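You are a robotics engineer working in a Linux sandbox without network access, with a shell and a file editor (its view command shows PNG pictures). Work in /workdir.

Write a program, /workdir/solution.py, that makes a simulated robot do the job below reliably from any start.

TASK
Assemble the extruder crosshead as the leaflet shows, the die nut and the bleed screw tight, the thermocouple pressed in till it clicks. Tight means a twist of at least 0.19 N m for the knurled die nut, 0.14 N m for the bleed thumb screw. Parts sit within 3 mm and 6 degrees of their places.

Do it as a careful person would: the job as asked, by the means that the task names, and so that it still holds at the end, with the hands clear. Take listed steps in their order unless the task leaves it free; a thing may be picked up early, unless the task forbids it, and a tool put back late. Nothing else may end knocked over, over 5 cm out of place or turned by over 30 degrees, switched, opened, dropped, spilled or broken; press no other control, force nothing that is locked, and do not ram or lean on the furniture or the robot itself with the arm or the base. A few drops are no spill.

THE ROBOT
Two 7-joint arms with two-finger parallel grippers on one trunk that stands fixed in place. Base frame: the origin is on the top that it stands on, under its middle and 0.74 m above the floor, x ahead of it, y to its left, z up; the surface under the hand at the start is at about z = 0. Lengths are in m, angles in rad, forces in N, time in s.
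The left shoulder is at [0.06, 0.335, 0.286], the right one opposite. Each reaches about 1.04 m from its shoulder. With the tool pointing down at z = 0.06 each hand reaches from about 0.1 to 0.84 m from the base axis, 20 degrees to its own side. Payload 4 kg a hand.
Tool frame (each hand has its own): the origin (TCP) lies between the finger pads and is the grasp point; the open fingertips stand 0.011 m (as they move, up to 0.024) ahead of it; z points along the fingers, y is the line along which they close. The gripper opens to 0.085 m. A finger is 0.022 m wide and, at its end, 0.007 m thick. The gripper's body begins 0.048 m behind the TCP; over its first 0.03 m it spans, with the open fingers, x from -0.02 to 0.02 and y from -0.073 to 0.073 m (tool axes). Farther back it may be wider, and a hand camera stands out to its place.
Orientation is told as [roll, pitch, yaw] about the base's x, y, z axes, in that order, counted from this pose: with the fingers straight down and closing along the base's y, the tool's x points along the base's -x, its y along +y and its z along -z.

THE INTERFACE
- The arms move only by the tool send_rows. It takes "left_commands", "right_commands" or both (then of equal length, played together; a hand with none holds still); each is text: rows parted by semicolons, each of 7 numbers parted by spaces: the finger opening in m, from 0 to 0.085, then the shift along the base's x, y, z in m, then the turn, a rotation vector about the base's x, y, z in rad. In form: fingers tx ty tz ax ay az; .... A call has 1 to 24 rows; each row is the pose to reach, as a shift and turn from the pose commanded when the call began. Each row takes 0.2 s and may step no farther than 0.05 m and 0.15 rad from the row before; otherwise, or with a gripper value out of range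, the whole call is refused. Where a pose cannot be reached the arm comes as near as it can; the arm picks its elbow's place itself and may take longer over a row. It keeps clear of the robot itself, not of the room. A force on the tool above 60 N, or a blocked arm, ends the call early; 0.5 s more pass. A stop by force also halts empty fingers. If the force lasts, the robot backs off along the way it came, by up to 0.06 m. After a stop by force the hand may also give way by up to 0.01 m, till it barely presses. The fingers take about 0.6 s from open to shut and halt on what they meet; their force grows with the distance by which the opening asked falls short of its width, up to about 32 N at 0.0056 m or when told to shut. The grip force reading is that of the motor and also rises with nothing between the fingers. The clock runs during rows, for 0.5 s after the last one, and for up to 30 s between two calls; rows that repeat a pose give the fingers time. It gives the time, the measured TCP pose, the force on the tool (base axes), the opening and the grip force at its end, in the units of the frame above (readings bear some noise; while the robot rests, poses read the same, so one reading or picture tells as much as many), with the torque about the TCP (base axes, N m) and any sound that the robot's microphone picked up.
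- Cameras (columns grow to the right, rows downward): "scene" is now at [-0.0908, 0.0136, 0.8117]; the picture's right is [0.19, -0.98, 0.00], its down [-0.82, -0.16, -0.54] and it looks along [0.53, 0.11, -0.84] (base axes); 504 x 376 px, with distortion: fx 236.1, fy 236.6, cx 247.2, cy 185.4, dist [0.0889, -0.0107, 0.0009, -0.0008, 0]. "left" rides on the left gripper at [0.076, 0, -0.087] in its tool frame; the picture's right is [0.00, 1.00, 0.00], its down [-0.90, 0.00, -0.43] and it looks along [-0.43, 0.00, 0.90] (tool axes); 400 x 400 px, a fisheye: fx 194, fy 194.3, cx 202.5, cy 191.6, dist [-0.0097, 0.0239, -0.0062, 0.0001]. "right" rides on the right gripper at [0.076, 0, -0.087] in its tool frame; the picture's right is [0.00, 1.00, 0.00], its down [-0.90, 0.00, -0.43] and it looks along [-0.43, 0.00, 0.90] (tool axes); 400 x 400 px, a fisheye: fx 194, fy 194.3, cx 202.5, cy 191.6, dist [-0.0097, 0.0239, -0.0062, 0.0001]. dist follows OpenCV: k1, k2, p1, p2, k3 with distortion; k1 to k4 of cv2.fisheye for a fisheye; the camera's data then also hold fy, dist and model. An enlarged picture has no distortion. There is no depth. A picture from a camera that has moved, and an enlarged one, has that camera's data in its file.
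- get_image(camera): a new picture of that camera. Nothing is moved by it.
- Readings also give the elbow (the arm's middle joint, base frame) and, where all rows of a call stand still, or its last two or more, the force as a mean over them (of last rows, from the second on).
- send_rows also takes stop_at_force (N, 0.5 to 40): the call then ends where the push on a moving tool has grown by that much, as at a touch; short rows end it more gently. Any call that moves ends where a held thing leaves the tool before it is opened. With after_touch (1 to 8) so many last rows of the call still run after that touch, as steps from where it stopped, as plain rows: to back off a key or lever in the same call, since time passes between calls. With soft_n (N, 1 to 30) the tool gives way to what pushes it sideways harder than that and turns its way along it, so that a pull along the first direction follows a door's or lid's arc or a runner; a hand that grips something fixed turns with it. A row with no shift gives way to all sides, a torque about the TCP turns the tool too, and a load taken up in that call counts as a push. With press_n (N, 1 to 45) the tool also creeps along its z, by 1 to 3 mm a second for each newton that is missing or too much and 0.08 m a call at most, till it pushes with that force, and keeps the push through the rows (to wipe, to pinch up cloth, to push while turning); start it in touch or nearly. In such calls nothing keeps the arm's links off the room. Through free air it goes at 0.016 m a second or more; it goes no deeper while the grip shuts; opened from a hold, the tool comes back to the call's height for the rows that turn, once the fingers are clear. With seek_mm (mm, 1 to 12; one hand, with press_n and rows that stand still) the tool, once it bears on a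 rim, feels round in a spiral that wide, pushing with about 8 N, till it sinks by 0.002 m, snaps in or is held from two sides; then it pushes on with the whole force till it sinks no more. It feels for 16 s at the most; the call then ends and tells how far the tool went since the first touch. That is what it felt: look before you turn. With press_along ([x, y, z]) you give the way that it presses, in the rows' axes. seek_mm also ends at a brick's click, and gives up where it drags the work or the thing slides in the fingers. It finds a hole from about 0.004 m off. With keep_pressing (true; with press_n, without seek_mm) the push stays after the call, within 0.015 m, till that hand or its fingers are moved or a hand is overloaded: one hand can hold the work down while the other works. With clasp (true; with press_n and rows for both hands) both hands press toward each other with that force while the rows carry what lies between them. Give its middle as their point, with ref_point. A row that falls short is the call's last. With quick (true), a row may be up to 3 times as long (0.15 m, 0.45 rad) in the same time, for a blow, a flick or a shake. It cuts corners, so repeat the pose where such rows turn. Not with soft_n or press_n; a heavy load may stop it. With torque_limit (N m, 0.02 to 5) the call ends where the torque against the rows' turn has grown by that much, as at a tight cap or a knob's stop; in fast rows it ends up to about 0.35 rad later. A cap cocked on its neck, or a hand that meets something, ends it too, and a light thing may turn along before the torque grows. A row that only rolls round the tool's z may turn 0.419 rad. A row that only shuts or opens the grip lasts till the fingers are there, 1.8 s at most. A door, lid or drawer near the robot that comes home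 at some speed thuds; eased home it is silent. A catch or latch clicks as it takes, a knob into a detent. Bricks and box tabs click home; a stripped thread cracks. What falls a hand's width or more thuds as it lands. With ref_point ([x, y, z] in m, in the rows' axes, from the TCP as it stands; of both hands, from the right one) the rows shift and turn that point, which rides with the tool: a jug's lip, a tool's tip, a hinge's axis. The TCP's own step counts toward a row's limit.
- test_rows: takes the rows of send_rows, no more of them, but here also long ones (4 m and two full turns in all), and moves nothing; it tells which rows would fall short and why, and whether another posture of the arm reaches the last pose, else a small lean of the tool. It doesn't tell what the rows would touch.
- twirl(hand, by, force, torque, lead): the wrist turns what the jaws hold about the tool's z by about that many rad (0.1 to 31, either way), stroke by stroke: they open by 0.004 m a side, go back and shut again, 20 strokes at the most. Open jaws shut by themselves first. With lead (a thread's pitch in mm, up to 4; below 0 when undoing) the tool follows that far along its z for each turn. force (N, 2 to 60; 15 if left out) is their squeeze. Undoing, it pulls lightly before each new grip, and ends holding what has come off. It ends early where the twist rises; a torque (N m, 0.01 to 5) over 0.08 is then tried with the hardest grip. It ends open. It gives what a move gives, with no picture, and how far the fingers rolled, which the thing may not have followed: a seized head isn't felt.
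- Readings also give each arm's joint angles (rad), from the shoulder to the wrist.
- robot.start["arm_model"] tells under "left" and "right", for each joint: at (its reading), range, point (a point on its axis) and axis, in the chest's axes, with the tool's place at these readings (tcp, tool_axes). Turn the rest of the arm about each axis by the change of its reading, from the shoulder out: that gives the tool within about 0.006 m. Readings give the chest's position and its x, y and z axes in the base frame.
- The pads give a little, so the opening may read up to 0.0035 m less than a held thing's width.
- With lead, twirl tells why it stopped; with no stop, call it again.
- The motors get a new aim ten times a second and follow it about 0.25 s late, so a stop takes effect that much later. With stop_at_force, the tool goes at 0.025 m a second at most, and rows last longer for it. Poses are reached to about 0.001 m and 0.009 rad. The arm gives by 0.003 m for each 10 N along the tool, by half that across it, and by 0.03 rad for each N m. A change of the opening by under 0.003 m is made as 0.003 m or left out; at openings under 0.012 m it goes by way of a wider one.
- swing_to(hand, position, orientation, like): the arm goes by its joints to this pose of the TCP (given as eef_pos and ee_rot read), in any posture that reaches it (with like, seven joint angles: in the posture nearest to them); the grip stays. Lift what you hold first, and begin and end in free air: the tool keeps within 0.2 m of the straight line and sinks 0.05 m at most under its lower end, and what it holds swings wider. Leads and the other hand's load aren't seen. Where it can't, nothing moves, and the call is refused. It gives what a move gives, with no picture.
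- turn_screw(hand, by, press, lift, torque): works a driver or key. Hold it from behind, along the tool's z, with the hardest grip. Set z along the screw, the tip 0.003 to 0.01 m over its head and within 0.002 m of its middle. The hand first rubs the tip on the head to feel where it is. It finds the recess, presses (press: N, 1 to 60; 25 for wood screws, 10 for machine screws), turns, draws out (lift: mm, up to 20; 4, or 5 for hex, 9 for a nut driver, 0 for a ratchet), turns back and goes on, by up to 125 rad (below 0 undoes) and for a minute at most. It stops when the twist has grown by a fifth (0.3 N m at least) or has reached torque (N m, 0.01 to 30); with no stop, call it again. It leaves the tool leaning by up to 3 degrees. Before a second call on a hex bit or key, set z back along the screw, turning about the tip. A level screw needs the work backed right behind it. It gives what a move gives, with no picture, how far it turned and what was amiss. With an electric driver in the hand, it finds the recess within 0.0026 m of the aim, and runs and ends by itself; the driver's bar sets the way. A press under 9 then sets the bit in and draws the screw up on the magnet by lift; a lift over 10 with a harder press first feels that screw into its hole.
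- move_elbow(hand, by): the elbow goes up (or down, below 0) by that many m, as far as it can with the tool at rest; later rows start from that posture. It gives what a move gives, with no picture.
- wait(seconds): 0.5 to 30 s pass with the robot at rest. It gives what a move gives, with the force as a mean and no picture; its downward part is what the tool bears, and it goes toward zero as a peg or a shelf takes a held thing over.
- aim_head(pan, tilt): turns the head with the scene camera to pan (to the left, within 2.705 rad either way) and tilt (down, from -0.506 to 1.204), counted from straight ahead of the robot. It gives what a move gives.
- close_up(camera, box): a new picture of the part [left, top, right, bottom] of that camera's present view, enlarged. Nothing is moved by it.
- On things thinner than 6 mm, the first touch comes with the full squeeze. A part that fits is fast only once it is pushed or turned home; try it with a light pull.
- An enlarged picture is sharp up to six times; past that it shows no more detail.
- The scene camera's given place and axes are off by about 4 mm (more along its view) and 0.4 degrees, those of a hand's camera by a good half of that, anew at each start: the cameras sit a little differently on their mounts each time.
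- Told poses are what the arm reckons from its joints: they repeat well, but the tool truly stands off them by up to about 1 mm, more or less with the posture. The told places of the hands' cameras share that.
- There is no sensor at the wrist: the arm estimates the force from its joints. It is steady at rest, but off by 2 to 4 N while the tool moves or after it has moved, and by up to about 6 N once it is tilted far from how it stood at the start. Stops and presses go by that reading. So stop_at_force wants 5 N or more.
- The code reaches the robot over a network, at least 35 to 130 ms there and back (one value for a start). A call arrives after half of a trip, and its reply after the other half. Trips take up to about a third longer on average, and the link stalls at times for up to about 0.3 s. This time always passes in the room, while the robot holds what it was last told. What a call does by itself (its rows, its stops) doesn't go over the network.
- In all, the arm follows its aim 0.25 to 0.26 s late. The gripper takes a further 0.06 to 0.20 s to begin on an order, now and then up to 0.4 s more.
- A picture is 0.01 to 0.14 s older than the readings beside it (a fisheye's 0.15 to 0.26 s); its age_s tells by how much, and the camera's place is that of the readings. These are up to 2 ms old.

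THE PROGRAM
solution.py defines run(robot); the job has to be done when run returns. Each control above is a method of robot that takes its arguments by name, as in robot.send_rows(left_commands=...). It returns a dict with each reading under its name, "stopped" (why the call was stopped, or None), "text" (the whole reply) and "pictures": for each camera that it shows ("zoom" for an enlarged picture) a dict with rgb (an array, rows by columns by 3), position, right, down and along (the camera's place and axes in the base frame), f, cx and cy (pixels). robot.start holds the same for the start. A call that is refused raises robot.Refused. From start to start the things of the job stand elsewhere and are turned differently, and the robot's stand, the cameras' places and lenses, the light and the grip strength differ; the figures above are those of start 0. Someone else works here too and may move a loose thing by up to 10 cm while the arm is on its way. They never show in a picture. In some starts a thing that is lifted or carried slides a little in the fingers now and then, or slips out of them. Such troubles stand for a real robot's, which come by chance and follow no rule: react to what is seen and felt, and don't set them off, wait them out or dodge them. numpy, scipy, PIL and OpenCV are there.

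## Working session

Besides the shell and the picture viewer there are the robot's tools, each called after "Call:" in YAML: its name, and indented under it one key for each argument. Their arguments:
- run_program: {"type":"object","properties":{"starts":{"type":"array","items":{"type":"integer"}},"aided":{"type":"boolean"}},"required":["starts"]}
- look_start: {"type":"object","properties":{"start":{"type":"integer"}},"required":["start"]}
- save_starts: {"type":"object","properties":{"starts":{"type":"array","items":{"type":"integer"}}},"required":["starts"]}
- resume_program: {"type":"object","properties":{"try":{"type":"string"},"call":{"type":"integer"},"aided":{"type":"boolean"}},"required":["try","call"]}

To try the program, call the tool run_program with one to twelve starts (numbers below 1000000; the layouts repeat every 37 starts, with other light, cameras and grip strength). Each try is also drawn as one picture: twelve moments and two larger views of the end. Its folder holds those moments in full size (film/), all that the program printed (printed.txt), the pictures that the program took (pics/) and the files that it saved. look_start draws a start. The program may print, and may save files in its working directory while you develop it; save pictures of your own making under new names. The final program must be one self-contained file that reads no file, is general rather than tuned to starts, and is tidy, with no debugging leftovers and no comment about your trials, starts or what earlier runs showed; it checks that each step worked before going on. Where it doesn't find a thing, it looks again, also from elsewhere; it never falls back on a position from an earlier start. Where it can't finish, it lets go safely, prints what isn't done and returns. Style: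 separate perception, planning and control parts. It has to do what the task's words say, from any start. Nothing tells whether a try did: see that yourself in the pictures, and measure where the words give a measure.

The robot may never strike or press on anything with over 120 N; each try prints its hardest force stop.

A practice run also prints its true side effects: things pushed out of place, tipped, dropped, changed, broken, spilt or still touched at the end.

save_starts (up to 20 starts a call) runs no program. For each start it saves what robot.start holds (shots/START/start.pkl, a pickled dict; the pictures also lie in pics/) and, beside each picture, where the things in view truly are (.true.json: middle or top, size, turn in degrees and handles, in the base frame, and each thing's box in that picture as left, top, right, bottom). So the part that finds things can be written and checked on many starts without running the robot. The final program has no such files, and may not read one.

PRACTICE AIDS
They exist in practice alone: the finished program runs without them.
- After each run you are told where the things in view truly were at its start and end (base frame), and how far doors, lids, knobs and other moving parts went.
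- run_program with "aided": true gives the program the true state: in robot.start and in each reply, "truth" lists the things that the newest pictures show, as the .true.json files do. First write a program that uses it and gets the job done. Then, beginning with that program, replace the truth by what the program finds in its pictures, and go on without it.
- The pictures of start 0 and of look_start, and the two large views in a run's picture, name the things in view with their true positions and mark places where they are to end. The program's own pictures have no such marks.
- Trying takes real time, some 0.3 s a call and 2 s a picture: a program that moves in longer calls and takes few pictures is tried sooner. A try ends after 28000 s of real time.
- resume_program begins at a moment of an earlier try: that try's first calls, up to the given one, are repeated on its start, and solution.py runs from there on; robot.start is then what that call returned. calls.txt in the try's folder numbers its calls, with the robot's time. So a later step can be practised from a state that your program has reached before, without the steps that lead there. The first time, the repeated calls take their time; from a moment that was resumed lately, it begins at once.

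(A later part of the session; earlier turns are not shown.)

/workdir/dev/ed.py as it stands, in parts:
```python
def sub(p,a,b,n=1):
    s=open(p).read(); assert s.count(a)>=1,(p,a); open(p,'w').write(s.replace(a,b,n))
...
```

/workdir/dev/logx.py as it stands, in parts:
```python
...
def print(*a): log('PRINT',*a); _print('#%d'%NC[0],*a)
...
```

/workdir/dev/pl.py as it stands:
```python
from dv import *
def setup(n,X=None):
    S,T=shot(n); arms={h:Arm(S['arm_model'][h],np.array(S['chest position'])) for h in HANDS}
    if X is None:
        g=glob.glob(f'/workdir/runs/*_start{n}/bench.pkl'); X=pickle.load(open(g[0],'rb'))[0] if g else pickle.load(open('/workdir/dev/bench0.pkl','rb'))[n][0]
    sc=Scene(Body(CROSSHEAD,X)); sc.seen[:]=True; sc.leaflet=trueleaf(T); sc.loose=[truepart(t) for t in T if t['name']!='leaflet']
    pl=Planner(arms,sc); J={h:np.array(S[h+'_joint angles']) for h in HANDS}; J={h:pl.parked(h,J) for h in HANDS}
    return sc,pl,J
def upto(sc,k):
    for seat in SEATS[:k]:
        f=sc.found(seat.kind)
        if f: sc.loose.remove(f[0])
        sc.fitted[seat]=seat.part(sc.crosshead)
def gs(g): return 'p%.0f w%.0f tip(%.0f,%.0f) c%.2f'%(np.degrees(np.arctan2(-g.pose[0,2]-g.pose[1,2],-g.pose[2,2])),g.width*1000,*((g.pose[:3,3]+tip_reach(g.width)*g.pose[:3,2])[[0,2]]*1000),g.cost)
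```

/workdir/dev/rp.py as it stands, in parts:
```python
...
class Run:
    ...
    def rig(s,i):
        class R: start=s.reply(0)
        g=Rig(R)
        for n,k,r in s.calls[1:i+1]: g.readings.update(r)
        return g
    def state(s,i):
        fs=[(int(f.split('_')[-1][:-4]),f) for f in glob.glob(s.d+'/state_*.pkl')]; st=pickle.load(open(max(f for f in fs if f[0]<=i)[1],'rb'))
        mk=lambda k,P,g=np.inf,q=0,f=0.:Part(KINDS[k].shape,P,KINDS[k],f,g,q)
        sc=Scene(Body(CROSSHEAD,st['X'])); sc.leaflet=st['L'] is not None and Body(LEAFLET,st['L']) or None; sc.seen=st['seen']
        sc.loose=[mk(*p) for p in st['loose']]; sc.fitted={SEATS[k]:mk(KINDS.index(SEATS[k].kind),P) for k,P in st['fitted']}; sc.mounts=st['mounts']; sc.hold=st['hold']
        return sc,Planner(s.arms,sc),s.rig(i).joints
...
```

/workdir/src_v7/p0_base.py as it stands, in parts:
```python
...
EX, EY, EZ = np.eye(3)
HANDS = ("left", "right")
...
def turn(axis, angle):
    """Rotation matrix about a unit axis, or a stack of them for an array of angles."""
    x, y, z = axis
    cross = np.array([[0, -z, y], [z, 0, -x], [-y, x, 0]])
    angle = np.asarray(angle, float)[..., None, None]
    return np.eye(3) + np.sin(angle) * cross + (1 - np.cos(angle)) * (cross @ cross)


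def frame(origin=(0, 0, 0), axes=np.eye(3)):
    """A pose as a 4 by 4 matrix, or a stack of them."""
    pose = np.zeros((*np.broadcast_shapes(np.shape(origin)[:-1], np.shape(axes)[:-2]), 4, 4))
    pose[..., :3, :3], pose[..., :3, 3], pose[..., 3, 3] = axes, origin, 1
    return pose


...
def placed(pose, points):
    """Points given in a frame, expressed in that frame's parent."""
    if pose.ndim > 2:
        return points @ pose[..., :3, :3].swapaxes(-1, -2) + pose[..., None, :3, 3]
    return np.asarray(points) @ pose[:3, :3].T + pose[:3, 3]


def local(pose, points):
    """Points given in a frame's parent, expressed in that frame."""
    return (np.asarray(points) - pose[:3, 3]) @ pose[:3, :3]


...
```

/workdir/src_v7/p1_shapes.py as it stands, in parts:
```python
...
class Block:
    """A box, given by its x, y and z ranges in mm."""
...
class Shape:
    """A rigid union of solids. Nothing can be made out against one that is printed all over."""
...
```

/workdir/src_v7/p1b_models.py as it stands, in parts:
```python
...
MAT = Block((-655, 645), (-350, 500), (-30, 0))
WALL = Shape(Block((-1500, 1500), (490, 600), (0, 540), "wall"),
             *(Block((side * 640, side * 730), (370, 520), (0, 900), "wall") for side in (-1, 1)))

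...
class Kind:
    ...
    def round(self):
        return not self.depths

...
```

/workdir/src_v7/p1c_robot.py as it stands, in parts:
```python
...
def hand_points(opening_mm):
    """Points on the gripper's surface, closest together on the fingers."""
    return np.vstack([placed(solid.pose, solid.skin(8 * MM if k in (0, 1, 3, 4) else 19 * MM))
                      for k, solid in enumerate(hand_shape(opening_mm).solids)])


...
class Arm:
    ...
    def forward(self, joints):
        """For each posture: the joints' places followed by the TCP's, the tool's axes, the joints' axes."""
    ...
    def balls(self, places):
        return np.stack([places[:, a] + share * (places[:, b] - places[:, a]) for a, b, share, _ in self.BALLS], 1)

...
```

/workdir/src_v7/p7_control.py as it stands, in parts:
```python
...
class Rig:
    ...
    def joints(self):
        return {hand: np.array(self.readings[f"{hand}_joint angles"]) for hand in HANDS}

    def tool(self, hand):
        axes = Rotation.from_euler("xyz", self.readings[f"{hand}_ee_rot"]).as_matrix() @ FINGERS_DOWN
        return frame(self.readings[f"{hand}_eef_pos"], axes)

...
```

```bash
cd /workdir; cat dev/rp.py dev/dv.py dev/logx.py dev/build.sh | cut -c1-200; head -c 5000 runs/016_start19/log.txt
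```

```text
"""recorded runs: Run(dir).view(n) etc."""
from pl import *
class Run:
    def __init__(s,name):
        s.d=rundir(name); f=open(s.d+'/replies.pkl','rb'); s.R=[]
        while 1:
            try: s.R.append(pickle.load(f))
            except EOFError: break
        s.calls=[r for r in s.R if isinstance(r[2],dict)]
        files=sorted((f for f in glob.glob(s.d+'/pics/*.png') if not os.path.basename(f).startswith('000')),key=lambda f:int(os.path.basename(f).split('_')[0])); s.files={}
        for i,(n,k,r) in enumerate(s.calls):
            if i and r.get('pictures'):
                for c in r['pictures']: s.files[i,c]=files.pop(0)
        S=s.calls[0][2]; s.arms={h:Arm(S['arm_model'][h],np.array(S['chest position'])) for h in HANDS}
    def reply(s,i):
        r=dict(s.calls[i][2]); r['pictures']={c:{**p,'rgb':np.ascontiguousarray(cv2.imread(s.files[i,c] if i else f'{s.d}/pics/000_{c}.png')[...,::-1])} for c,p in (r.get('pictures') or {}).items()}; 
    def rig(s,i):
        class R: start=s.reply(0)
        g=Rig(R)
        for n,k,r in s.calls[1:i+1]: g.readings.update(r)
        return g
    def state(s,i):
        fs=[(int(f.split('_')[-1][:-4]),f) for f in glob.glob(s.d+'/state_*.pkl')]; st=pickle.load(open(max(f for f in fs if f[0]<=i)[1],'rb'))
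        mk=lambda k,P,g=np.inf,q=0,f=0.:Part(KINDS[k].shape,P,KINDS[k],f,g,q)
        sc=Scene(Body(CROSSHEAD,st['X'])); sc.leaflet=st['L'] is not None and Body(LEAFLET,st['L']) or None; sc.seen=st['seen']
        sc.loose=[mk(*p) for p in st['loose']]; sc.fitted={SEATS[k]:mk(KINDS.index(SEATS[k].kind),P) for k,P in st['fitted']}; sc.mounts=st['mounts']; sc.hold=st['hold']
        return sc,Planner(s.arms,sc),s.rig(i).joints
    def view(s,i):
        k=s.calls[i][1]; g=s.rig(i)
        try: m=s.state(i)[0].mounts[k['camera']]
        except ValueError: m=np.eye(4)
        return View(list(s.reply(i)['pictures'].values())[0],m,g.bodies())
    def truth(s,i): return [truepart(t) for t in s.calls[i][2].get('truth',[]) if t['name']!='leaflet']
def sheet(ims,cols=4,size=330,out='/workdir/pics/m.png'):
    ims=[cv2.resize(i,(size,size*i.shape[0]//i.shape[1]),interpolation=cv2.INTER_AREA) for i in ims]; h=max(i.shape[0] for i in ims)
    ims=[np.pad(i,((0,h-i.shape[0]),(0,0),(0,0))) for i in ims]; ims+=[0*ims[0]]*(-len(ims)%cols)
    cv2.imwrite(out,np.vstack([np.hstack(ims[i:i+cols]) for i in range(0,len(ims),cols)]))
def label(im,t): im=np.ascontiguousarray(im); cv2.putText(im,str(t),(4,18),0,.6,(0,255,255),2); return im
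def show(p): return '%s%s t%d q%.2f'%(p.kind.name.split()[-1][:4],(p.middle*1000).round().astype(int),np.degrees(np.arccos(np.clip(p.axis[2],-1,1))),p.quality)
if __name__=='__main__':
    r=Run(sys.argv[1]); sheet([label(r.view(int(i)).rgb[...,::-1],i) for i in sys.argv[2:]],min(4,len(sys.argv)-2))
import sys,os,re,glob,json,pickle,time; sys.path.insert(0,'/workdir/dev')
for _f in sorted(glob.glob('/workdir/src/p*.py')): exec(compile(open(_f).read(),_f,'exec'))
from mont import mont
np.set_printoptions(precision=4,suppress=True,linewidth=170)
def rundir(run): 
    g=glob.glob(f'/workdir/runs/{run}')+sorted(glob.glob(f'/workdir/runs/{run}*')); return g[0]
def load(run,n):
    f=glob.glob(f'{rundir(run)}/pics/{n:03d}_*.png' if not isinstance(n,str) else f'{rundir(run)}/pics/{n}.png')[0]
    p=json.load(open(f[:-4]+'.json')); p={k:(np.array(v) if isinstance(v,list) else v) for k,v in p.items()}
    p['rgb']=np.ascontiguousarray(cv2.imread(f)[...,::-1]); return p
def zooms(run): return sorted(int(f.split('/')[-1].split('_')[0]) for f in glob.glob(f'{rundir(run)}/pics/*zoom.png'))
def shot(s):
    S=pickle.load(open(f'/workdir/shots/{s}/start.pkl','rb')); T={}
    for c in ['scene','left','right']:
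        for t in json.load(open(f'/workdir/shots/{s}/pics/000_{c}.true.json'))['things']: T[(t['name'],tuple(t['centre']))]=t
    return S,list(T.values())
def overlay(view,bodies,screens=(),scale=1,gamma=0.7,crop=None):
    im=(255*(view.rgb[...,::-1]/255.)**gamma).astype(np.uint8); im=cv2.resize(im,None,fx=scale,fy=scale,interpolation=cv2.INTER_CUBIC); allp=[]
    for b in bodies:
        o=Outline(view,b,screens,0); off,w=o.matches()
        for p,f,k in zip(o.pixels,off,w):
            q=(p+0.5)*scale-0.5; allp.append(q); cv2.circle(im,(int(q[0]*16),int(q[1]*16)),12,(0,255,0) if abs(f)<1.3 and k>0.2 else (0,0,255),-1,cv2.LINE_AA,4)
    if crop and allp:
        a=np.array(allp); lo=np.maximum(a.min(0)-15,0).astype(int); hi=(a.max(0)+15).astype(int); im=im[lo[1]:hi[1],lo[0]:hi[0]]; k=crop/max(im.shape[:2]); im=cv2.resize(im,None,fx=k,fy=k,interpolatio
    return im
def rectify(v,o,u,w,ur,vr,s=8,grid=5,gamma=0.7):
    U,V=np.meshgrid(np.arange(ur[0]*s,ur[1]*s)/s,np.arange(vr[1]*s,vr[0]*s,-1)/s)
    X=np.array(o)+(U[...,None]*np.array(u)+V[...,None]*np.array(w))/1000
    im=cv2.remap(np.ascontiguousarray(v.rgb[...,::-1]),v.project(X).astype(np.float32),None,cv2.INTER_CUBIC)
    im=(255*(im/255.)**gamma).astype(np.uint8); ov=im.copy()
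    if grid:
      for a in range(-(-ur[0]//grid)*grid,ur[1],grid):
        x=int((a-ur[0])*s); cv2.line(ov,(x,0),(x,9999),(255,255,0),1)
        if a%(2*grid)==0: [cv2.putText(i,str(a),(x-6,im.shape[0]-4),0,0.4,(0,0,255),1) for i in (im,ov)]
      for a in range(-(-vr[0]//grid)*grid,vr[1],grid):
        y=int((vr[1]-a)*s); cv2.line(ov,(0,y),(9999,y),(255,255,0),1)
        if a%(2*grid)==0: [cv2.putText(i,str(a),(2,y+4),0,0.4,(0,0,255),1) for i in (im,ov)]
    return cv2.addWeighted(im,0.75,ov,0.25,0)
def dimfit(make,par,free,items,reaches,pose_spread,cams=0):
    """dev: fit model dimensions. items: list of (view, camkey, posekey); pose_spread: {posekey:(pose,spread6)}"""
    pk=list(pose_spread); ck=sorted({c for _,c,_ in items if c is not None}); par=dict(par)
    poses={k:v[0] for k,v in pose_spread.items()}; mounts={c:np.eye(4) for c in ck}; mounts[None]=np.eye(4)
    acc=np.zeros(6*len(pk)+6*len(ck)+len(free))
    sp=np.r_[np.concatenate([pose_spread[k][1] for k in pk]),np.tile([.002]*3+[.004]*3,len(ck)),[2.0]*len(free)]
    for reach in reaches:
        sh=make(par); lines=[]
        for v,c,k in items: v.pose=v.told@mounts[c]; lines.append(Outline(v,Body(sh,poses[k]),getattr(v,'screens',()),reach))
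        off,w=map(np.concatenate,zip(*(l.matches() for l in lines))); scale=np.concatenate([np.full(len(l.points),max(.5,l.reach/4)) for l in lines])
        J=np.zeros((len(off),len(sp))); i0=0
        alt=[make({**par,f:par[f]+0.02}) for f in free]
        for l,(v,c,k) in zip(lines,items):
            s=slice(i0,i0+len(l.points)); i0=s.stop
            if not len(l.points): continue
            def d(pts,P,C): return ((v.project(placed(P,pts),C)-l.pixels)*l.normals).sum(1)
            for j in range(6):
                e=np.zeros(6); a=6*pk.index(k)+j; e[j]=sp[a]*.01; J[s,a]=d(l.points,nudged(poses[k],e),v.pose)/.01
                if c is not None: a=6*len(pk)+6*ck.index(c)+j; e[j]=sp[a]*.01; J[s,a]=d(l.points,poses[k],nudged(v.pose,e))/.01
            from scipy.spatial import cKDTree
            eye=local(poses[k],v.eye); spc=max(4*l.grain,.8*MM)
            for j,a in enumerate(alt):
                p,t=a.edges(eye,spc); i=cKDTree(p).query(l.points)[1]; dd=p[i]-l.points; dd-=t[i]*(dd*t[i]).sum(1)[:,None]
                dd[np.linalg.norm(dd,axis=1)>5e-5]=0
                J[s,len(sp)-len(free)+j]=d(l.points+dd,poses[k],v.pose)/.01
        ch=np.zeros(len(sp))
        for _ in range(8):
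            r=off-J@ch; tr=0.1*w/(scale**2+r**2)/(1+(r/(3*scale))**2); H=J.T*tr@J+np.eye(len(sp)); ch=np.linalg.solve(H,J.T*tr@off-acc/sp)
        ch*=sp; acc+=ch
        for i,k in enumerate(pk): poses[k]=nudged(poses[k],ch[6*i:6*i+6])
        for i,c in enumerate(ck): mounts[c]=nudged(mounts[c],ch[6*len(pk)+6*i:][:6])
        for i,f in enumerate(free): par[f]+=ch[len(sp)-len(free)+i]
    sd=np.sqrt(np.diag(np.linalg.inv(H)))*sp
    print('rms px',np.sqrt(np.median(r[w>.5]**2)),' '.join('%s=%.2f(%.2f)'%(f,par[f],sd[len(sp)-len(free)+i]) for i,f in enumerate(free)))
    for v,c,k in items: v.pose=v.told@mounts[c]
    return par,poses,mounts
KEY=dict(zip(['heater','slide','thermo','screw','flow','tip','cup','extrusion','ring','nut'],KINDS))
def truepart(t):
    for k,kind in KEY.items():
        if k in t['name']:
            R=turn(EZ,np.radians(t['yaw']))@turn(EY,np.radians(t['tilt'])); c=np.array(t['centre'],float)
            P=frame(c-R[:,2]*kind.height/2,R)
            if t['foot_top_z'][0]<0.002: P[2,3]-=placed(P,kind.shape.skin(.002))[:,2].min()
            return Part(kind.shape,P,kind)
def trueleaf(T):
    L=[t for t in T if t['name']=='leaflet'][0]; return Body(LEAFLET,frame([*L['centre'][:2],0],turn(EZ,np.radians(L['yaw']))))


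# ---- dev logging
import time, pickle, traceback, resource
np.set_printoptions(precision=4,suppress=True,linewidth=200)
if 'REPLAY' not in globals():
    LOG=open('log.txt','w'); REC=open('replies.pkl','wb')
    def log(*a,_p=print): _p(*a,file=LOG,flush=True)
else: REC=None
_call=Rig.call; NC=[0]
def _slim(r):
    r=dict(r)
    if r.get('pictures'): r['pictures']={k:{a:b for a,b in p.items() if a!='rgb'} for k,p in r['pictures'].items()}
    return r
_init=Rig.__init__
def _init2(self,robot):
    if REC: pickle.dump(('start',{},_slim(robot.start)),REC); REC.flush()
    _init(self,robot)
Rig.__init__=_init2
def _logged(self,name,**k):
    h=k.get('hand') or ('left' if 'left_commands' in k else 'right' if 'right_commands' in k else None)
    opts={a:b for a,b in k.items() if a not in('left_commands','right_commands','hand','position','orientation','like')}
    NC[0]+=1
    try: r=_call(self,name,**k)
    except Refusal as e:
        if REC: pickle.dump((name,k,str(e)),REC); REC.flush()
        NC[0]-=1; log('  #%d'%NC[0],name,h,'REFUSED',e,self.joints[h].round(2) if h else '',np.round(k.get('like',0),2)); raise
    if REC: pickle.dump((name,k,_slim(r)),REC); REC.flush()
    if h:
        extra=np.round(self.joints[h]-k['like'],2) if 'like' in k else self.joints[h].round(2)
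        log('  #%d'%NC[0],'%.1f'%r['time_s'],name,h[0],opts or '',(self.tool(h)[:3,3]*1000).round(1),'w%.1f'%(self.width(h)*1000),'F',np.round(self.readings[h+'_wrist_force'],1),'q',extra)
        known=('time_s','left_','right_','chest','head','left j','right j')
        for l in r['text'].split('\n'):
            if l.strip() and not l.startswith(known): log('      |',l[:200])
    else: log('  #%d'%NC[0],name,opts)
    return r
Rig.call=_logged
def show(p): return '%s%s t%d q%.2f'%(p.kind.name.split()[-1][:4],(p.middle*1000).round().astype(int),np.degrees(np.arccos(np.clip(p.axis[2],-1,1))),p.quality)
_update=Scene.update
def _update2(self,view):
    a=list(self.loose); t=time.process_time(); _update(self,view)
    log('    update %.1fs'%(time.process_time()-t),'-',[show(p) for p in a if p not in self.loose],'+',[show(p) for p in self.loose if p not in a])
Scene.update=_update2
_cal=calibrate
def calibrate(c,v):
    r=_cal(c,v); log('CAL',r[0].pose[:2,3],np.degrees(np.arctan2(r[0].pose[1,0],r[0].pose[0,0])).round(2),'was',c.pose[:2,3],{h:(len(v[h]),(m[:3,3]*1000).round(1),np.degrees(Rotation.from_matrix(m[:3,
_hm=head_mount
def head_mount(v,b):
    m=_hm(v,b); log('HEAD',(m[:3,3]*1000).round(1),np.degrees(Rotation.from_matrix(m[:3,:3]).as_rotvec()).round(2)); return m
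def usage(): return 'cpu %.0fs mem %dMB'%(time.process_time(),resource.getrusage(resource.RUSAGE_SELF).ru_maxrss/1024)
def pd(a,b): d=inverse(a)@b; return '%s/%s'%((d[:3,3]*1000).round(1),np.degrees(Rotation.from_matrix(d[:3,:3]).as_rotvec()).round(1))
def wrap(owner,name,post=None,pre=None):
    f=globals()[name] if owner is None else getattr(owner,name)
    def g(*a,**k):
        if pre: log(pre(*a,**k))
        t=time.process_time(); r=f(*a,**k)
        if post: log('   ',name,'%.1fs'%(time.process_time()-t),post(r,*a,**k))
        return r
    if owner is None: globals()[name]=g
    else: setattr(owner,name,g)
def gs(g): return 'pitch %.0f w%.0f lvl %.0f'%(np.degrees(np.arccos(np.clip(-g.pose[2,2],-1,1))),g.width*1000,(g.pose[2,3]+tip_reach(g.width)*g.pose[2,2])*1000)
def ls(l): return l and '%s %s lean %.0f cost %.1f to %s'%(l.hand,gs(l.grip),np.degrees(np.arccos(min(1,-l.pick.tool[2,2]))),l.cost,'seat' if l.target.enclosed else show(l.target.part))
wrap(None,'measure_held',lambda r,v,p,tool,w,s:'%s sup %.2f'%(pd(tool,r[0].pose@inverse(p.pose)@tool),r[1]))
wrap(None,'measure_crosshead',lambda r,v,c,s:pd(c.pose,r.pose))
wrap(None,'measure_seated',lambda r,v,p,s,h:'%s %s sup %.2f'%(p.kind.name,pd(p.pose,r[0].pose),r[1]))
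wrap(Scene,'measure',lambda r,s,v,p:'%s %s sup %.2f'%(show(r[0]),pd(p.pose,r[0].pose),r[1]))
wrap(Planner,'leg',lambda r,s,p,seat,j:'%s %s'%(show(p),ls(r)))
wrap(Handler,'lower',lambda r,s,seat,stop,aside:'%s aside %s %s'%(seat.kind.name,'%.1f,%.1f'%tuple(aside[:2]*1000),None if r is None else ((s.rig.tool(s.hold.hand)-r)[:3,3]*1000).round(1)))
wrap(Planner,'clearing',lambda r,s,p,seat,j:r and '%s %s rough %s'%(show(r[0]),ls(r[1]),r[1].grip.rough))
wrap(Job,'complete',pre=lambda s,seat:'===== %s #%d %s'%(seat.kind.name,NC[0],usage()))
_print=print
def print(*a): log('PRINT',*a); _print('#%d'%NC[0],*a)
_run=run
def run(robot):
    try: _run(robot)
    except Exception: log(traceback.format_exc()); _print(traceback.format_exc()[-200:])
    _print(usage())
def dump_state(job):
    sc,h=job.scene,job.handler.hold
    pickle.dump(dict(X=sc.crosshead.pose,L=sc.leaflet and sc.leaflet.pose,seen=sc.seen,mounts=job.rig.mounts,loose=[(KINDS.index(p.kind),p.pose,p.grain,p.quality,p.floor) for p in sc.loose],
        fitted=[(SEATS.index(s),p.pose) for s,p in sc.fitted.items()],hold=h and (h.hand,KINDS.index(h.kind),h.grip.pose,h.grip.width)),open('state_%d.pkl'%NC[0],'wb'))
JOB=[]; _ji=Job.__init__
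def _ji2(s,*a): _ji(s,*a); JOB.append(s)
Job.__init__=_ji2
_cu=Rig.close_up
def _cu2(s,*a):
    v=_cu(s,*a)
    if REC and JOB: dump_state(JOB[0])
    return v
Rig.close_up=_cu2
#!/bin/bash
# build.sh [dev files...] : solution.py = src + dev files
cd /workdir; cat src/p*.py > solution.py; for f in "$@"; do cat dev/$f >> solution.py; done; python3 -m py_compile solution.py && wc -l solution.py
  #1 4.5 swing_to l  [309.9 539.1 610.5] w85.1 F [ 0.8 -1.4 -0.2] q [-0.01  0.   -0.   -0.   -0.   -0.    0.  ]
  #2 6.6 swing_to r  [353.2  79.1 669.5] w85.1 F [-0.4 -0.2 -0.6] q [ 0.01  0.    0.01 -0.01  0.    0.01 -0.  ]
  #3 9.2 swing_to r  [ 541.6 -238.8  650. ] w85.1 F [-3.4  0.4  4.1] q [ 0.37 -0.03 -0.1   0.   -0.11 -0.04 -0.12]
      | stops so far: 1
      | stopped (right hand): the arm was blocked (hand on something outside); the commanded pose is now the measured one
PRINT Looking over the bench: the right arm was stopped on its way: stopped (right hand): the arm was blocked (hand on something outside); the commanded pose is now the measured one.
  #4 11.1 swing_to r  [ 370.7 -232.2  609.8] w85.1 F [-0.8 -1.4  0.2] q [ 0.02  0.    0.    0.    0.01 -0.   -0.01]
      | stops so far: 1
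  #5 aim_head {'pan': 0.4233082787913976, 'tilt': 1.0520340542315523}
  #6 wait {'seconds': 0.5}
  #7 get_image {'camera': 'scene'}
  #8 18.6 swing_to l  [298.2 198.8 189.6] w85.1 F [ 0.3 -0.5  1.2] q [-0.02  0.   -0.02 -0.    0.    0.01 -0.  ]
      | stops so far: 1
  #9 20.0 send_rows l  [298.3 199.9 189.9] w85.1 F [-0.4 -0.7  0.2] q [ 0.72  0.28 -0.02  2.02  0.24  1.14 -2.62]
      | stops so far: 1
  #10 close_up {'camera': 'left', 'box': [98, 88, 307, 297]}
  #11 27.4 swing_to l  [329.3 217.  186.9] w85.1 F [ 0.4 -0.1  0.2] q [-0.06  0.   -0.06 -0.    0.    0.   -0.01]
      | stops so far: 1
  #12 28.8 send_rows l  [330.6 217.1 186.8] w85.1 F [ 1.  -0.3  0.6] q [ 0.35  0.13 -0.06  2.16  0.02  0.84 -0.42]
      | stops so far: 1
  #13 close_up {'camera': 'left', 'box': [99, 88, 308, 297]}
  #14 34.5 swing_to l  [289.5 182.9 187.1] w85.1 F [ 0.2 -0.3  0.3] q [-0.13  0.01 -0.13 -0.01  0.02  0.   -0.02]
      | stops so far: 1
  #15 35.9 send_rows l  [288.6 182.7 187. ] w85.1 F [0.  0.3 0.9] q [ 0.43  0.09 -0.13  2.21  0.    0.84  1.18]
      | stops so far: 1
  #16 close_up {'camera': 'left', 'box': [98, 87, 306, 296]}
  #17 39.9 swing_to l  [310.  538.6 610.3] w85.1 F [ 0.4 -0.2 -0.1] q [ 0.04  0.    0.01 -0.    0.02  0.   -0.02]
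      | stops so far: 1
  #18 43.3 swing_to r  [261.4 205.3 186.8] w85.1 F [-2.  -3.2  0.1] q [ 0.02 -0.    0.04  0.   -0.03 -0.    0.02]
      | stops so far: 1
  #19 44.7 send_rows r  [264.  204.3 187.1] w85.1 F [ 0.4 -1.7  0.1] q [ 1.22  0.72  0.04  1.19 -0.04  1.24  2.31]
      | stops so far: 1
  #20 close_up {'camera': 'right', 'box': [99, 86, 308, 295]}
  #21 49.7 swing_to r  [298.4 198.9 190.4] w85.1 F [ 1.  -1.2 -1.1] q [ 0.02 -0.    0.03 -0.   -0.02  0.01  0.01]
      | stops so far: 1
  #22 51.1 send_rows r  [298.2 199.7 189.1] w85.1 F [ 0.6 -2.1 -0.7] q [ 1.03  0.57  0.02  1.54 -0.36  0.79  0.96]
      | stops so far: 1
  #23 close_up {'camera': 'right', 'box': [99, 88, 308, 297]}
  #24 58.1 swing_to r  [329.8 216.6 187. ] w85.1 F [-1.4  0.3 -1.6] q [-0.   -0.    0.    0.   -0.01 -0.    0.01]
      | stops so far: 1
  #25 59.5 send_rows r  [330.6 217.3 186.9] w85.1 F [-0.6  0.  -1.1] q [ 1.12  0.82  0.    1.01  0.01  1.32 -1.12]
      | stops so far: 1
  #26 close_up {'camera': 'right', 'box': [98, 88, 307, 296]}
CAL [0.2747 0.2051] -134.79 was [0.2823 0.2037] {'left': (3, array([-1.2,  1.1, -0.7]), array([ 0.06, -0.02, -0.02])), 'right': (3, array([-1.6,  2.3, -2. ]), array([-0.06,  0.06,  0.09]))}
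  #27 66.5 swing_to r  [596.5 -74.8 666.6] w85.1 F [ 1.  -3.3 -1. ] q [ 0.01  0.    0.03 -0.01 -0.03  0.01  0.01]
      | stops so far: 1
  #28 68.0 swing_to r  [ 574.4 -109.6  685.4] w85.1 F [-1.1 -3.9  1.7] q [ 0.77  0.13 -0.14 -0.2  -0.4  -0.07 -0.04]
      | stops so far: 2
      | stopped (right hand): the arm was blocked (hand on something outside); the commanded pose is now the measured one
PRINT Looking over the bench: the right arm was stopped on its way: stopped (right hand): the arm was blocked (hand on something outside); the commanded pose is now the measured one.
  #29 69.5 swing_to r  [ 553.2 -127.   711.2] w85.1 F [-1.7 -3.2  7.8] q [ 0.7   0.05 -0.1  -0.11 -0.56 -0.1  -0.03]
      | stops so far: 3
      | stopped (right hand): the arm was blocked; the commanded pose is now the measured one
PRINT Looking over the bench: the right arm was stopped on its way: stopped (right hand): the arm was blocked; the commanded pose is now the measured one.
PRINT Stopped: the bench could not be measured. Not done: cartridge heater, cartridge heater, cartridge heater, cartridge heater, screen slide, thermocouple, bleed screw, flow cartridge, guide tip, die cup, extrusion die, thrust ring, die nut.
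  #30 71.1 swing_to r  [ 543.2 -133.5  723.7] w85.1 F [ 1.1 -3.  -0.1] q [ 0.56  0.03 -0.19 -0.08 -0.65 -0.1  -0.05]
      | stops so far: 4
      | stopped (right hand): the arm was blocked (hand on something outside); the commanded pose is now the measured one
```

```bash
cd /workdir; ls runs/016_start19 runs/016_start19/film runs/016_start19/pics; python3 - <<'E'
import cv2,glob
for f in sorted(glob.glob('/workdir/runs/016_start19/film/*')): print(f,cv2.imread(f).shape)
E
```

```text
runs/016_start19:
calls.txt
film
film.png
log.txt
pics
printed.txt
replies.pkl
solution.py
state_10.pkl
state_13.pkl
state_16.pkl
state_20.pkl
state_23.pkl
state_26.pkl

runs/016_start19/film:
00_0s.png
01_7s.png
02_12s.png
03_14s.png
04_19s.png
05_27s.png
06_34s.png
07_40s.png
08_50s.png
09_58s.png
10_66s.png
11_71s.png

runs/016_start19/pics:
000_left.json
000_left.png
000_right.json
000_right.png
000_scene.json
000_scene.png
009_scene.json
009_scene.png
013_zoom.json
013_zoom.png
017_zoom.json
017_zoom.png
021_zoom.json
021_zoom.png
026_zoom.json
026_zoom.png
030_zoom.json
030_zoom.png
034_zoom.json
034_zoom.png
/workdir/runs/016_start19/film/00_0s.png (400, 640, 3)
/workdir/runs/016_start19/film/01_7s.png (400, 640, 3)
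/workdir/runs/016_start19/film/02_12s.png (400, 640, 3)
/workdir/runs/016_start19/film/03_14s.png (400, 640, 3)
/workdir/runs/016_start19/film/04_19s.png (400, 640, 3)
/workdir/runs/016_start19/film/05_27s.png (400, 640, 3)
/workdir/runs/016_start19/film/06_34s.png (400, 640, 3)
/workdir/runs/016_start19/film/07_40s.png (400, 640, 3)
/workdir/runs/016_start19/film/08_50s.png (400, 640, 3)
/workdir/runs/016_start19/film/09_58s.png (400, 640, 3)
/workdir/runs/016_start19/film/10_66s.png (400, 640, 3)
/workdir/runs/016_start19/film/11_71s.png (400, 640, 3)
```

```bash
cd /workdir; python3 - <<'E'
import cv2,numpy as np
d='/workdir/runs/016_start19/'
a=[cv2.imread(d+f) for f in ('film/11_71s.png','film/01_7s.png')]
b=[cv2.resize(cv2.imread(d+f),(640,477)) for f in ('pics/000_scene.png','pics/009_scene.png')]
cv2.imwrite('pics/m.png',np.vstack([np.hstack(a),np.hstack(b)]))
E
```

```text
(no output)
```

View /workdir/pics/m.png

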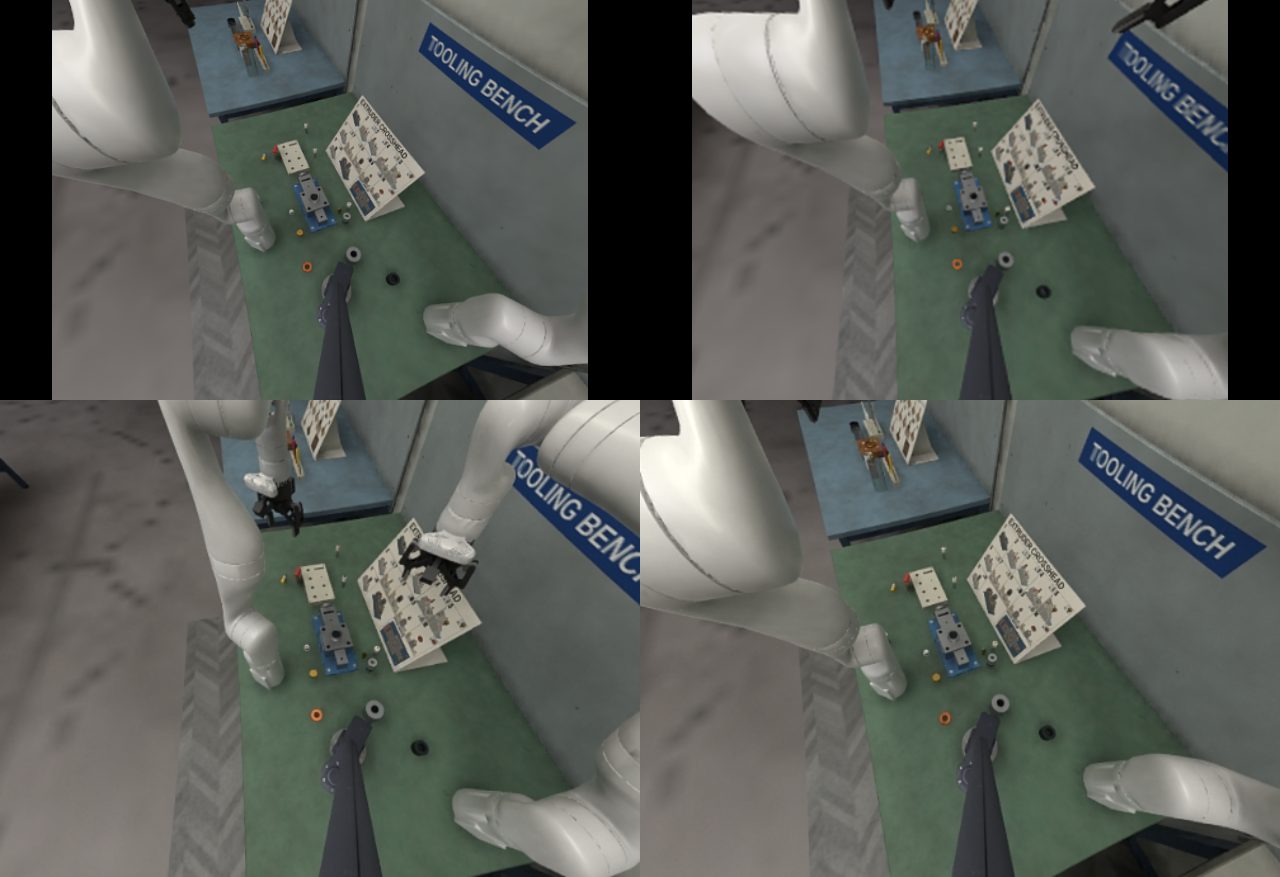

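```bash
cd /workdir/dev; export OMP_NUM_THREADS=1 OPENBLAS_NUM_THREADS=1; cat > t95.py <<'E'
from rp import *
r=Run('016_start19'); X=frame((0.2747,0.2051,0),turn(EZ,np.radians(-134.79)))
for i in (0,2,3,4,27,28,29,30):
    g=r.rig(i); P=local(X,placed(g.tool('right'),hand_points(85))); a=g.arms['right']; b=local(X,a.balls(a.forward(g.joints['right'])[0])[0])
    k=P[:,1].argmax(); print(i,(P[k]*1000).round(),hand_points(85)[k]*1000,'arm',((b[:,1]+a.RADII).max()*1000).round(),(b[(b[:,1]+a.RADII).argmax()]*1000).round())
print('all runs: farthest y of hand / arm')
for d in sorted(glob.glob('/workdir/runs/01[456]_start*')):
    n=os.path.basename(d); r=Run(n)
    try: sc=r.state(100)[0]
    except Exception as e: continue
    X=sc.crosshead.pose; best=(-1,);bestarm=(-1,)
    for i,(nm,k,rep) in enumerate(r.calls):
        if 'left_joint angles' not in rep or (i and nm!='swing_to'): continue
        for h in HANDS:
            a=r.arms[h]; q=np.array(rep[h+'_joint angles']); pl,R,_=a.forward(q)
            P=local(X,placed(frame(pl[0,7],R[0]),hand_points(85))); b=local(X,a.balls(pl)[0]); 
            j=P[:,1].argmax()
            if P[j,1]>best[0]: best=(P[j,1],i,h,(P[j]*1000).round())
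            y=b[:,1]+a.RADII; j=y.argmax()
            if y[j]>bestarm[0]: bestarm=(y[j],i,h,(b[j]*1000).round())
    print(n,'hand %.3f'%best[0],*best[1:],'arm %.3f'%bestarm[0],*bestarm[1:])
E
python3 t95.py; cat pl.py t8.py
```

```text
0 [ 86. 250. 373.] [-18.     -72.6277 -32.9596] arm 287.0 [360. 215. 670.]
2 [151. 244. 803.] [ -23.6926  -29.7096 -200.    ] arm 314.0 [460. 242. 700.]
3 [197. 530. 719.] [-56. -17. -84.] arm 479.0 [246. 437. 806.]
4 [302. 408. 687.] [-56. -17. -84.] arm 360.0 [352. 318. 776.]
27 [ 63. 530. 740.] [ 100.   14. -120.] arm 496.0 [200. 436. 875.]
28 [ 78. 533. 750.] [100. -14. -90.] arm 489.0 [249. 429. 883.]
29 [140. 533. 776.] [ 100.  -14. -120.] arm 492.0 [294. 432. 888.]
30 [157. 534. 773.] [ 100.  -14. -120.] arm 502.0 [314. 442. 886.]
all runs: farthest y of hand / arm
014_start15 hand 0.415 207 right [367. 415. 593.] arm 0.335 207 right [419. 293. 673.]
014_start28 hand 0.486 246 left [-94. 486. 647.] arm 0.373 0 left [-434.  313.  618.]
014_start33 hand 0.461 25 right [406. 461. 720.] arm 0.362 25 right [438. 320. 777.]
014_start35 hand 0.382 323 right [319. 382. 477.] arm 0.355 162 right [170. 295. 585.]
014_start36 hand 0.467 380 left [-307.  467.  677.] arm 0.442 435 right [352. 382. 395.]
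014_start40 hand 0.400 50 right [390. 400. 481.] arm 0.329 18 right [407. 287. 634.]
014_start49 hand 0.490 459 right [134. 490. 752.] arm 0.463 481 left [-248.  403.  712.]
014_start50 hand 0.353 275 right [-109.  353.  652.] arm 0.474 0 right [344. 402. 683.]
014_start51 hand 0.470 365 left [-89. 470. 586.] arm 0.336 175 right [159. 276. 689.]
014_start58 hand 0.356 116 right [105. 356. 750.] arm 0.487 0 right [373. 415. 692.]
015_start10 hand 0.354 280 left [-254.  354.  495.] arm 0.317 165 right [211. 257. 662.]
015_start11 hand 0.303 16 left [-318.  303.  466.] arm 0.282 174 left [-320.  222.  411.]
015_start16 hand 0.495 179 left [-299.  495.  845.] arm 0.438 167 left [-297.  378.  388.]
015_start31 hand 0.397 545 right [-143.  397.  705.] arm 0.514 0 right [387. 442. 691.]
015_start34 hand 0.459 129 right [362. 459. 626.] arm 0.360 2 right [439. 318. 775.]
015_start65 hand 0.474 290 left [-128.  474.  673.] arm 0.359 0 left [-495.  299.  653.]
015_start72 hand 0.356 144 right [203. 356. 445.] arm 0.412 174 right [ 60. 352. 601.]
015_start73 hand 0.455 178 right [  3. 455. 827.] arm 0.341 272 left [-393.  299.  655.]
015_start8 hand 0.383 181 right [111. 383. 527.] arm 0.401 183 left [-454.  341.  333.]
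015_start86 hand 0.536 881 right [246. 536. 703.] arm 0.453 0 left [-202.  393.  639.]
015_start88 hand 0.414 309 left [-194.  414.  962.] arm 0.337 175 right [160. 277. 690.]
015_start9 hand 0.384 470 left [-392.  384.  492.] arm 0.322 119 left [-393.  262.  405.]
016_start123 hand 0.454 390 left [-402.  454.  645.] arm 0.395 0 right [297. 335. 666.]
016_start17 hand 0.504 175 left [-291.  504.  780.] arm 0.456 163 left [-361.  396.  388.]
016_start19 hand 0.526 30 right [163. 526. 773.] arm 0.494 30 right [320. 434. 886.]
016_start20 hand 0.437 217 right [ 99. 437. 637.] arm 0.370 214 right [157. 310. 524.]
016_start22 hand 0.388 402 left [-69. 388. 644.] arm 0.308 257 right [225. 248. 294.]
016_start23 hand 0.430 209 right [-158.  430.  599.] arm 0.346 239 left [-366.  286.  335.]
016_start24 hand 0.396 325 left [-219.  396.  551.] arm 0.312 325 left [-192.  270.  637.]
016_start25 hand 0.350 26 right [ 76. 350. 773.] arm 0.463 0 right [333. 391. 680.]
016_start26 hand 0.433 190 left [-89. 433. 555.] arm 0.289 175 left [-285.  247.  507.]
016_start27 hand 0.405 683 right [300. 405. 348.] arm 0.385 683 right [252. 325. 524.]
016_start30 hand 0.436 212 right [ 30. 436. 673.] arm 0.404 384 right [120. 344. 623.]
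016_start32 hand 0.459 25 right [410. 459. 718.] arm 0.360 25 right [439. 318. 776.]
from dv import *
def setup(n,X=None):
    S,T=shot(n); arms={h:Arm(S['arm_model'][h],np.array(S['chest position'])) for h in HANDS}
    if X is None:
        g=glob.glob(f'/workdir/runs/*_start{n}/bench.pkl'); X=pickle.load(open(g[0],'rb'))[0] if g else pickle.load(open('/workdir/dev/bench0.pkl','rb'))[n][0]
    sc=Scene(Body(CROSSHEAD,X)); sc.seen[:]=True; sc.leaflet=trueleaf(T); sc.loose=[truepart(t) for t in T if t['name']!='leaflet']
    pl=Planner(arms,sc); J={h:np.array(S[h+'_joint angles']) for h in HANDS}; J={h:pl.parked(h,J) for h in HANDS}
    return sc,pl,J
def upto(sc,k):
    for seat in SEATS[:k]:
        f=sc.found(seat.kind)
        if f: sc.loose.remove(f[0])
        sc.fitted[seat]=seat.part(sc.crosshead)
def gs(g): return 'p%.0f w%.0f tip(%.0f,%.0f) c%.2f'%(np.degrees(np.arctan2(-g.pose[0,2]-g.pose[1,2],-g.pose[2,2])),g.width*1000,*((g.pose[:3,3]+tip_reach(g.width)*g.pose[:3,2])[[0,2]]*1000),g.cost)
"""offline planner over layouts, with routes"""
from pl import *
def go(pl,J,hand,goal,load=()):
    """returns (seconds, number of swings) or None"""
    out=''
    for h,g,pts in ((other(hand),pl.parked(other(hand),J),hand_points(85)),(hand,goal,np.vstack([hand_points(30),*load]))):
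        if np.abs(g-J[h]).max()<.01: continue
        t=time.time(); r=pl.space(h,J[other(h)]).route(J[h],g,pts); t=time.time()-t
        if not r:
            out+='!NOWAY(%s,%.0fs)'%(h[0],t); sp=pl.space(h,J[other(h)]); q=np.array([J[h],g])
            if os.environ.get('V'): print(h,q.round(2),'other',J[other(h)].round(2),'arm',sp.arm_room(q)*1000,'whole',sp.whole_room(q,pts)*1000,'tcp',sp.arm.forward(q)[0][:,7].round(3),'z',sp.arm.forward(q)[1][:,:,2].round(2))
        elif t>2 or len(r)>3: out+='{%d,%.0fs}'%(len(r),t)
        J[h]=g
    return out
for n in map(int,sys.argv[1:]):
    sc,pl,J=setup(n); out=[]; t0=time.time(); tot=0
    for seat in SEATS:
        s=''; pl.dead_ends.clear()
        for _ in range(6):
            t=time.time(); leg=None; parts=sorted(sc.found(seat.kind),key=lambda p:level_distance(p.middle,sc.crosshead.middle))
            if not parts: s+='unseen'; break
            for p in parts:
                leg=pl.leg(p,seat,J)
                if leg: break
            if not leg:
                c=pl.clearing(p,seat,J)
                if not c: s+='!NONE(%.0fs sunk%.1f)'%(time.time()-t,sc.sunk(p)*1000); break
                p,leg=c; s+='clear(%s)'%p.kind.name[-4:]
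            pit=np.degrees(np.arccos(np.clip(-leg.grip.pose[2,2],-1,1))); tot+=leg.cost
            s+='%s%s%.1f'%(leg.hand[0],'[p%.0f]'%pit if pit>1 else '',leg.cost)+('(%.0fs)'%(time.time()-t) if time.time()-t>4 else '')
            J0=dict(J); x=go(pl,J,leg.hand,leg.pick.joints); s+=x
            if 'NOWAY' in x: pl.dead_ends[leg.hand]+=[J0[leg.hand],leg.pick.joints]; J.update(J0); continue
            sc.loose.remove(p)
            s+=go(pl,J,leg.hand,leg.target.handiest(leg.hand,leg.grip,leg.pick.joints)[0].joints,[local(leg.grip.pose,p.shape.skin(.006))])
            if leg.target.enclosed: break
            sc.loose.append(leg.target.part); s+='>'
        sc.fitted[seat]=seat.part(sc.crosshead)
        if seat.twist or seat.push:
            try:
                h,st,sk=pl.from_above(sc.fitted[seat],(turning_grip if seat.twist else pushing_grip)(seat.kind),J,STROKES if seat.twist else (0.,)); x=go(pl,J,h,st.joints)+('(stroke %.0f)'%np.degrees(sk) if 0<sk<1.5 else '')
                if st.cost>3 or x: s+='+%s%.1f'%(h[0],st.cost)+x
            except Trouble: s+='+!NONE'
        if re.search(r'[!{>(]|unseen',s): out.append(seat.kind.name.split()[-1][:3]+':'+s)
    print(n,'%.0fs c%.0f'%(time.time()-t0,tot),' '.join(out),flush=True)
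```

```bash
cd /workdir/dev; cat ed.py; rm -f holds.pkl; python3 - <<'E'
from ed import *
sub(M,'''WALL = Shape(Block((-1500, 1500), (490, 600), (0, 540), "wall"),
             *(Block((side * 640, side * 730), (370, 520), (0, 900), "wall") for side in (-1, 1)))''','''WALL = Shape(Block((-1500, 1500), (490, 600), (0, 540), "wall"), Block((-1500, 1500), (515, 600), (540, 1500), "wall"),
             *(Block((side * 640, side * 730), (370, 520), (0, 1500), "wall") for side in (-1, 1)))''')
E
export OMP_NUM_THREADS=1 OPENBLAS_NUM_THREADS=1; grep -n "class Obstacles" -A42 ../src/p1_shapes.py; timeout 500 python3 t8.py 19 32 12 17 16 25 28 36
```

```text
def sub(p,a,b,n=1):
    s=open(p).read(); assert s.count(a)>=1,(p,a); open(p,'w').write(s.replace(a,b,n))
def between(p,a,b,new):
    s=open(p).read(); i=s.index(a); j=s.index(b,i) if b else len(s); open(p,'w').write(s[:i]+new+s[j:])
P0,P1,M,R,P2,P3,P4,P5,P6,P7,P8,P9=['/workdir/src/'+f+'.py' for f in 'p0_base p1_shapes p1b_models p1c_robot p2_view p3_match p4_scene p5_plan p6_planner p7_control p8_lookout p9_job'.split()]
198:class Obstacles:
199-    """Bodies, each grown by a margin, set up for asking how far many points are from all of them."""
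200-
201-    def __init__(self, bodies, margins=0.0):
202-        self.solids = [(solid, body.pose @ solid.pose, margin)
203-                       for body, margin in zip(bodies, np.broadcast_to(margins, len(bodies)))
204-                       for solid in body.shape.solids if solid.half.min() > 0.1 * MM]
205-        self.middles = np.array([pose[:3, 3] for _, pose, _ in self.solids])
206-        self.halves = np.array([np.abs(pose[:3, :3]) @ solid.half + margin for solid, pose, margin in self.solids])
207-
208-    def distance(self, points, within):
209-        """Signed distances, capped at `within`."""
210-        flat = points.reshape(-1, 3)
211-        columns, gaps = np.ascontiguousarray(flat.T), np.full(len(flat), float(within))
212-        lows, highs = self.middles - self.halves - within, self.middles + self.halves + within
213-        around = (lows < columns.max(1, initial=-np.inf)) & (highs > columns.min(1, initial=np.inf))
214-        for k in np.flatnonzero(around.all(1)):
215-            near = np.flatnonzero((columns[2] < highs[k, 2]) & (columns[1] > lows[k, 1]) & (columns[1] < highs[k, 1])
216-                                  & (columns[2] > lows[k, 2]) & (columns[0] > lows[k, 0]) & (columns[0] < highs[k, 0]))
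217-            if len(near):
218-                solid, pose, margin = self.solids[k]
219-                gaps[near] = np.minimum(gaps[near], solid.distance(local(pose, flat[near])) - margin)
220-        return gaps.reshape(points.shape[:-1])
19 17s c29 the:l[p90]1.8>l[p45]4.8 car:r1.6(5s)
32 12s c25 
12 19s c32 hea:clear(ater)l3.3(11s)>l1.0 the:unseen
17 10s c32 
16 11s c32 the:l[p90]2.8>l[p60]5.1+l0.1{4,0s}
25 9s c26 the:r[p75]2.8>r[p45]4.3
28 21s c38 tip:clear( tip)r[p20]4.3(5s)>r2.3
36 14s c37 the:l[p45]6.0{4,2s}{4,3s}
```

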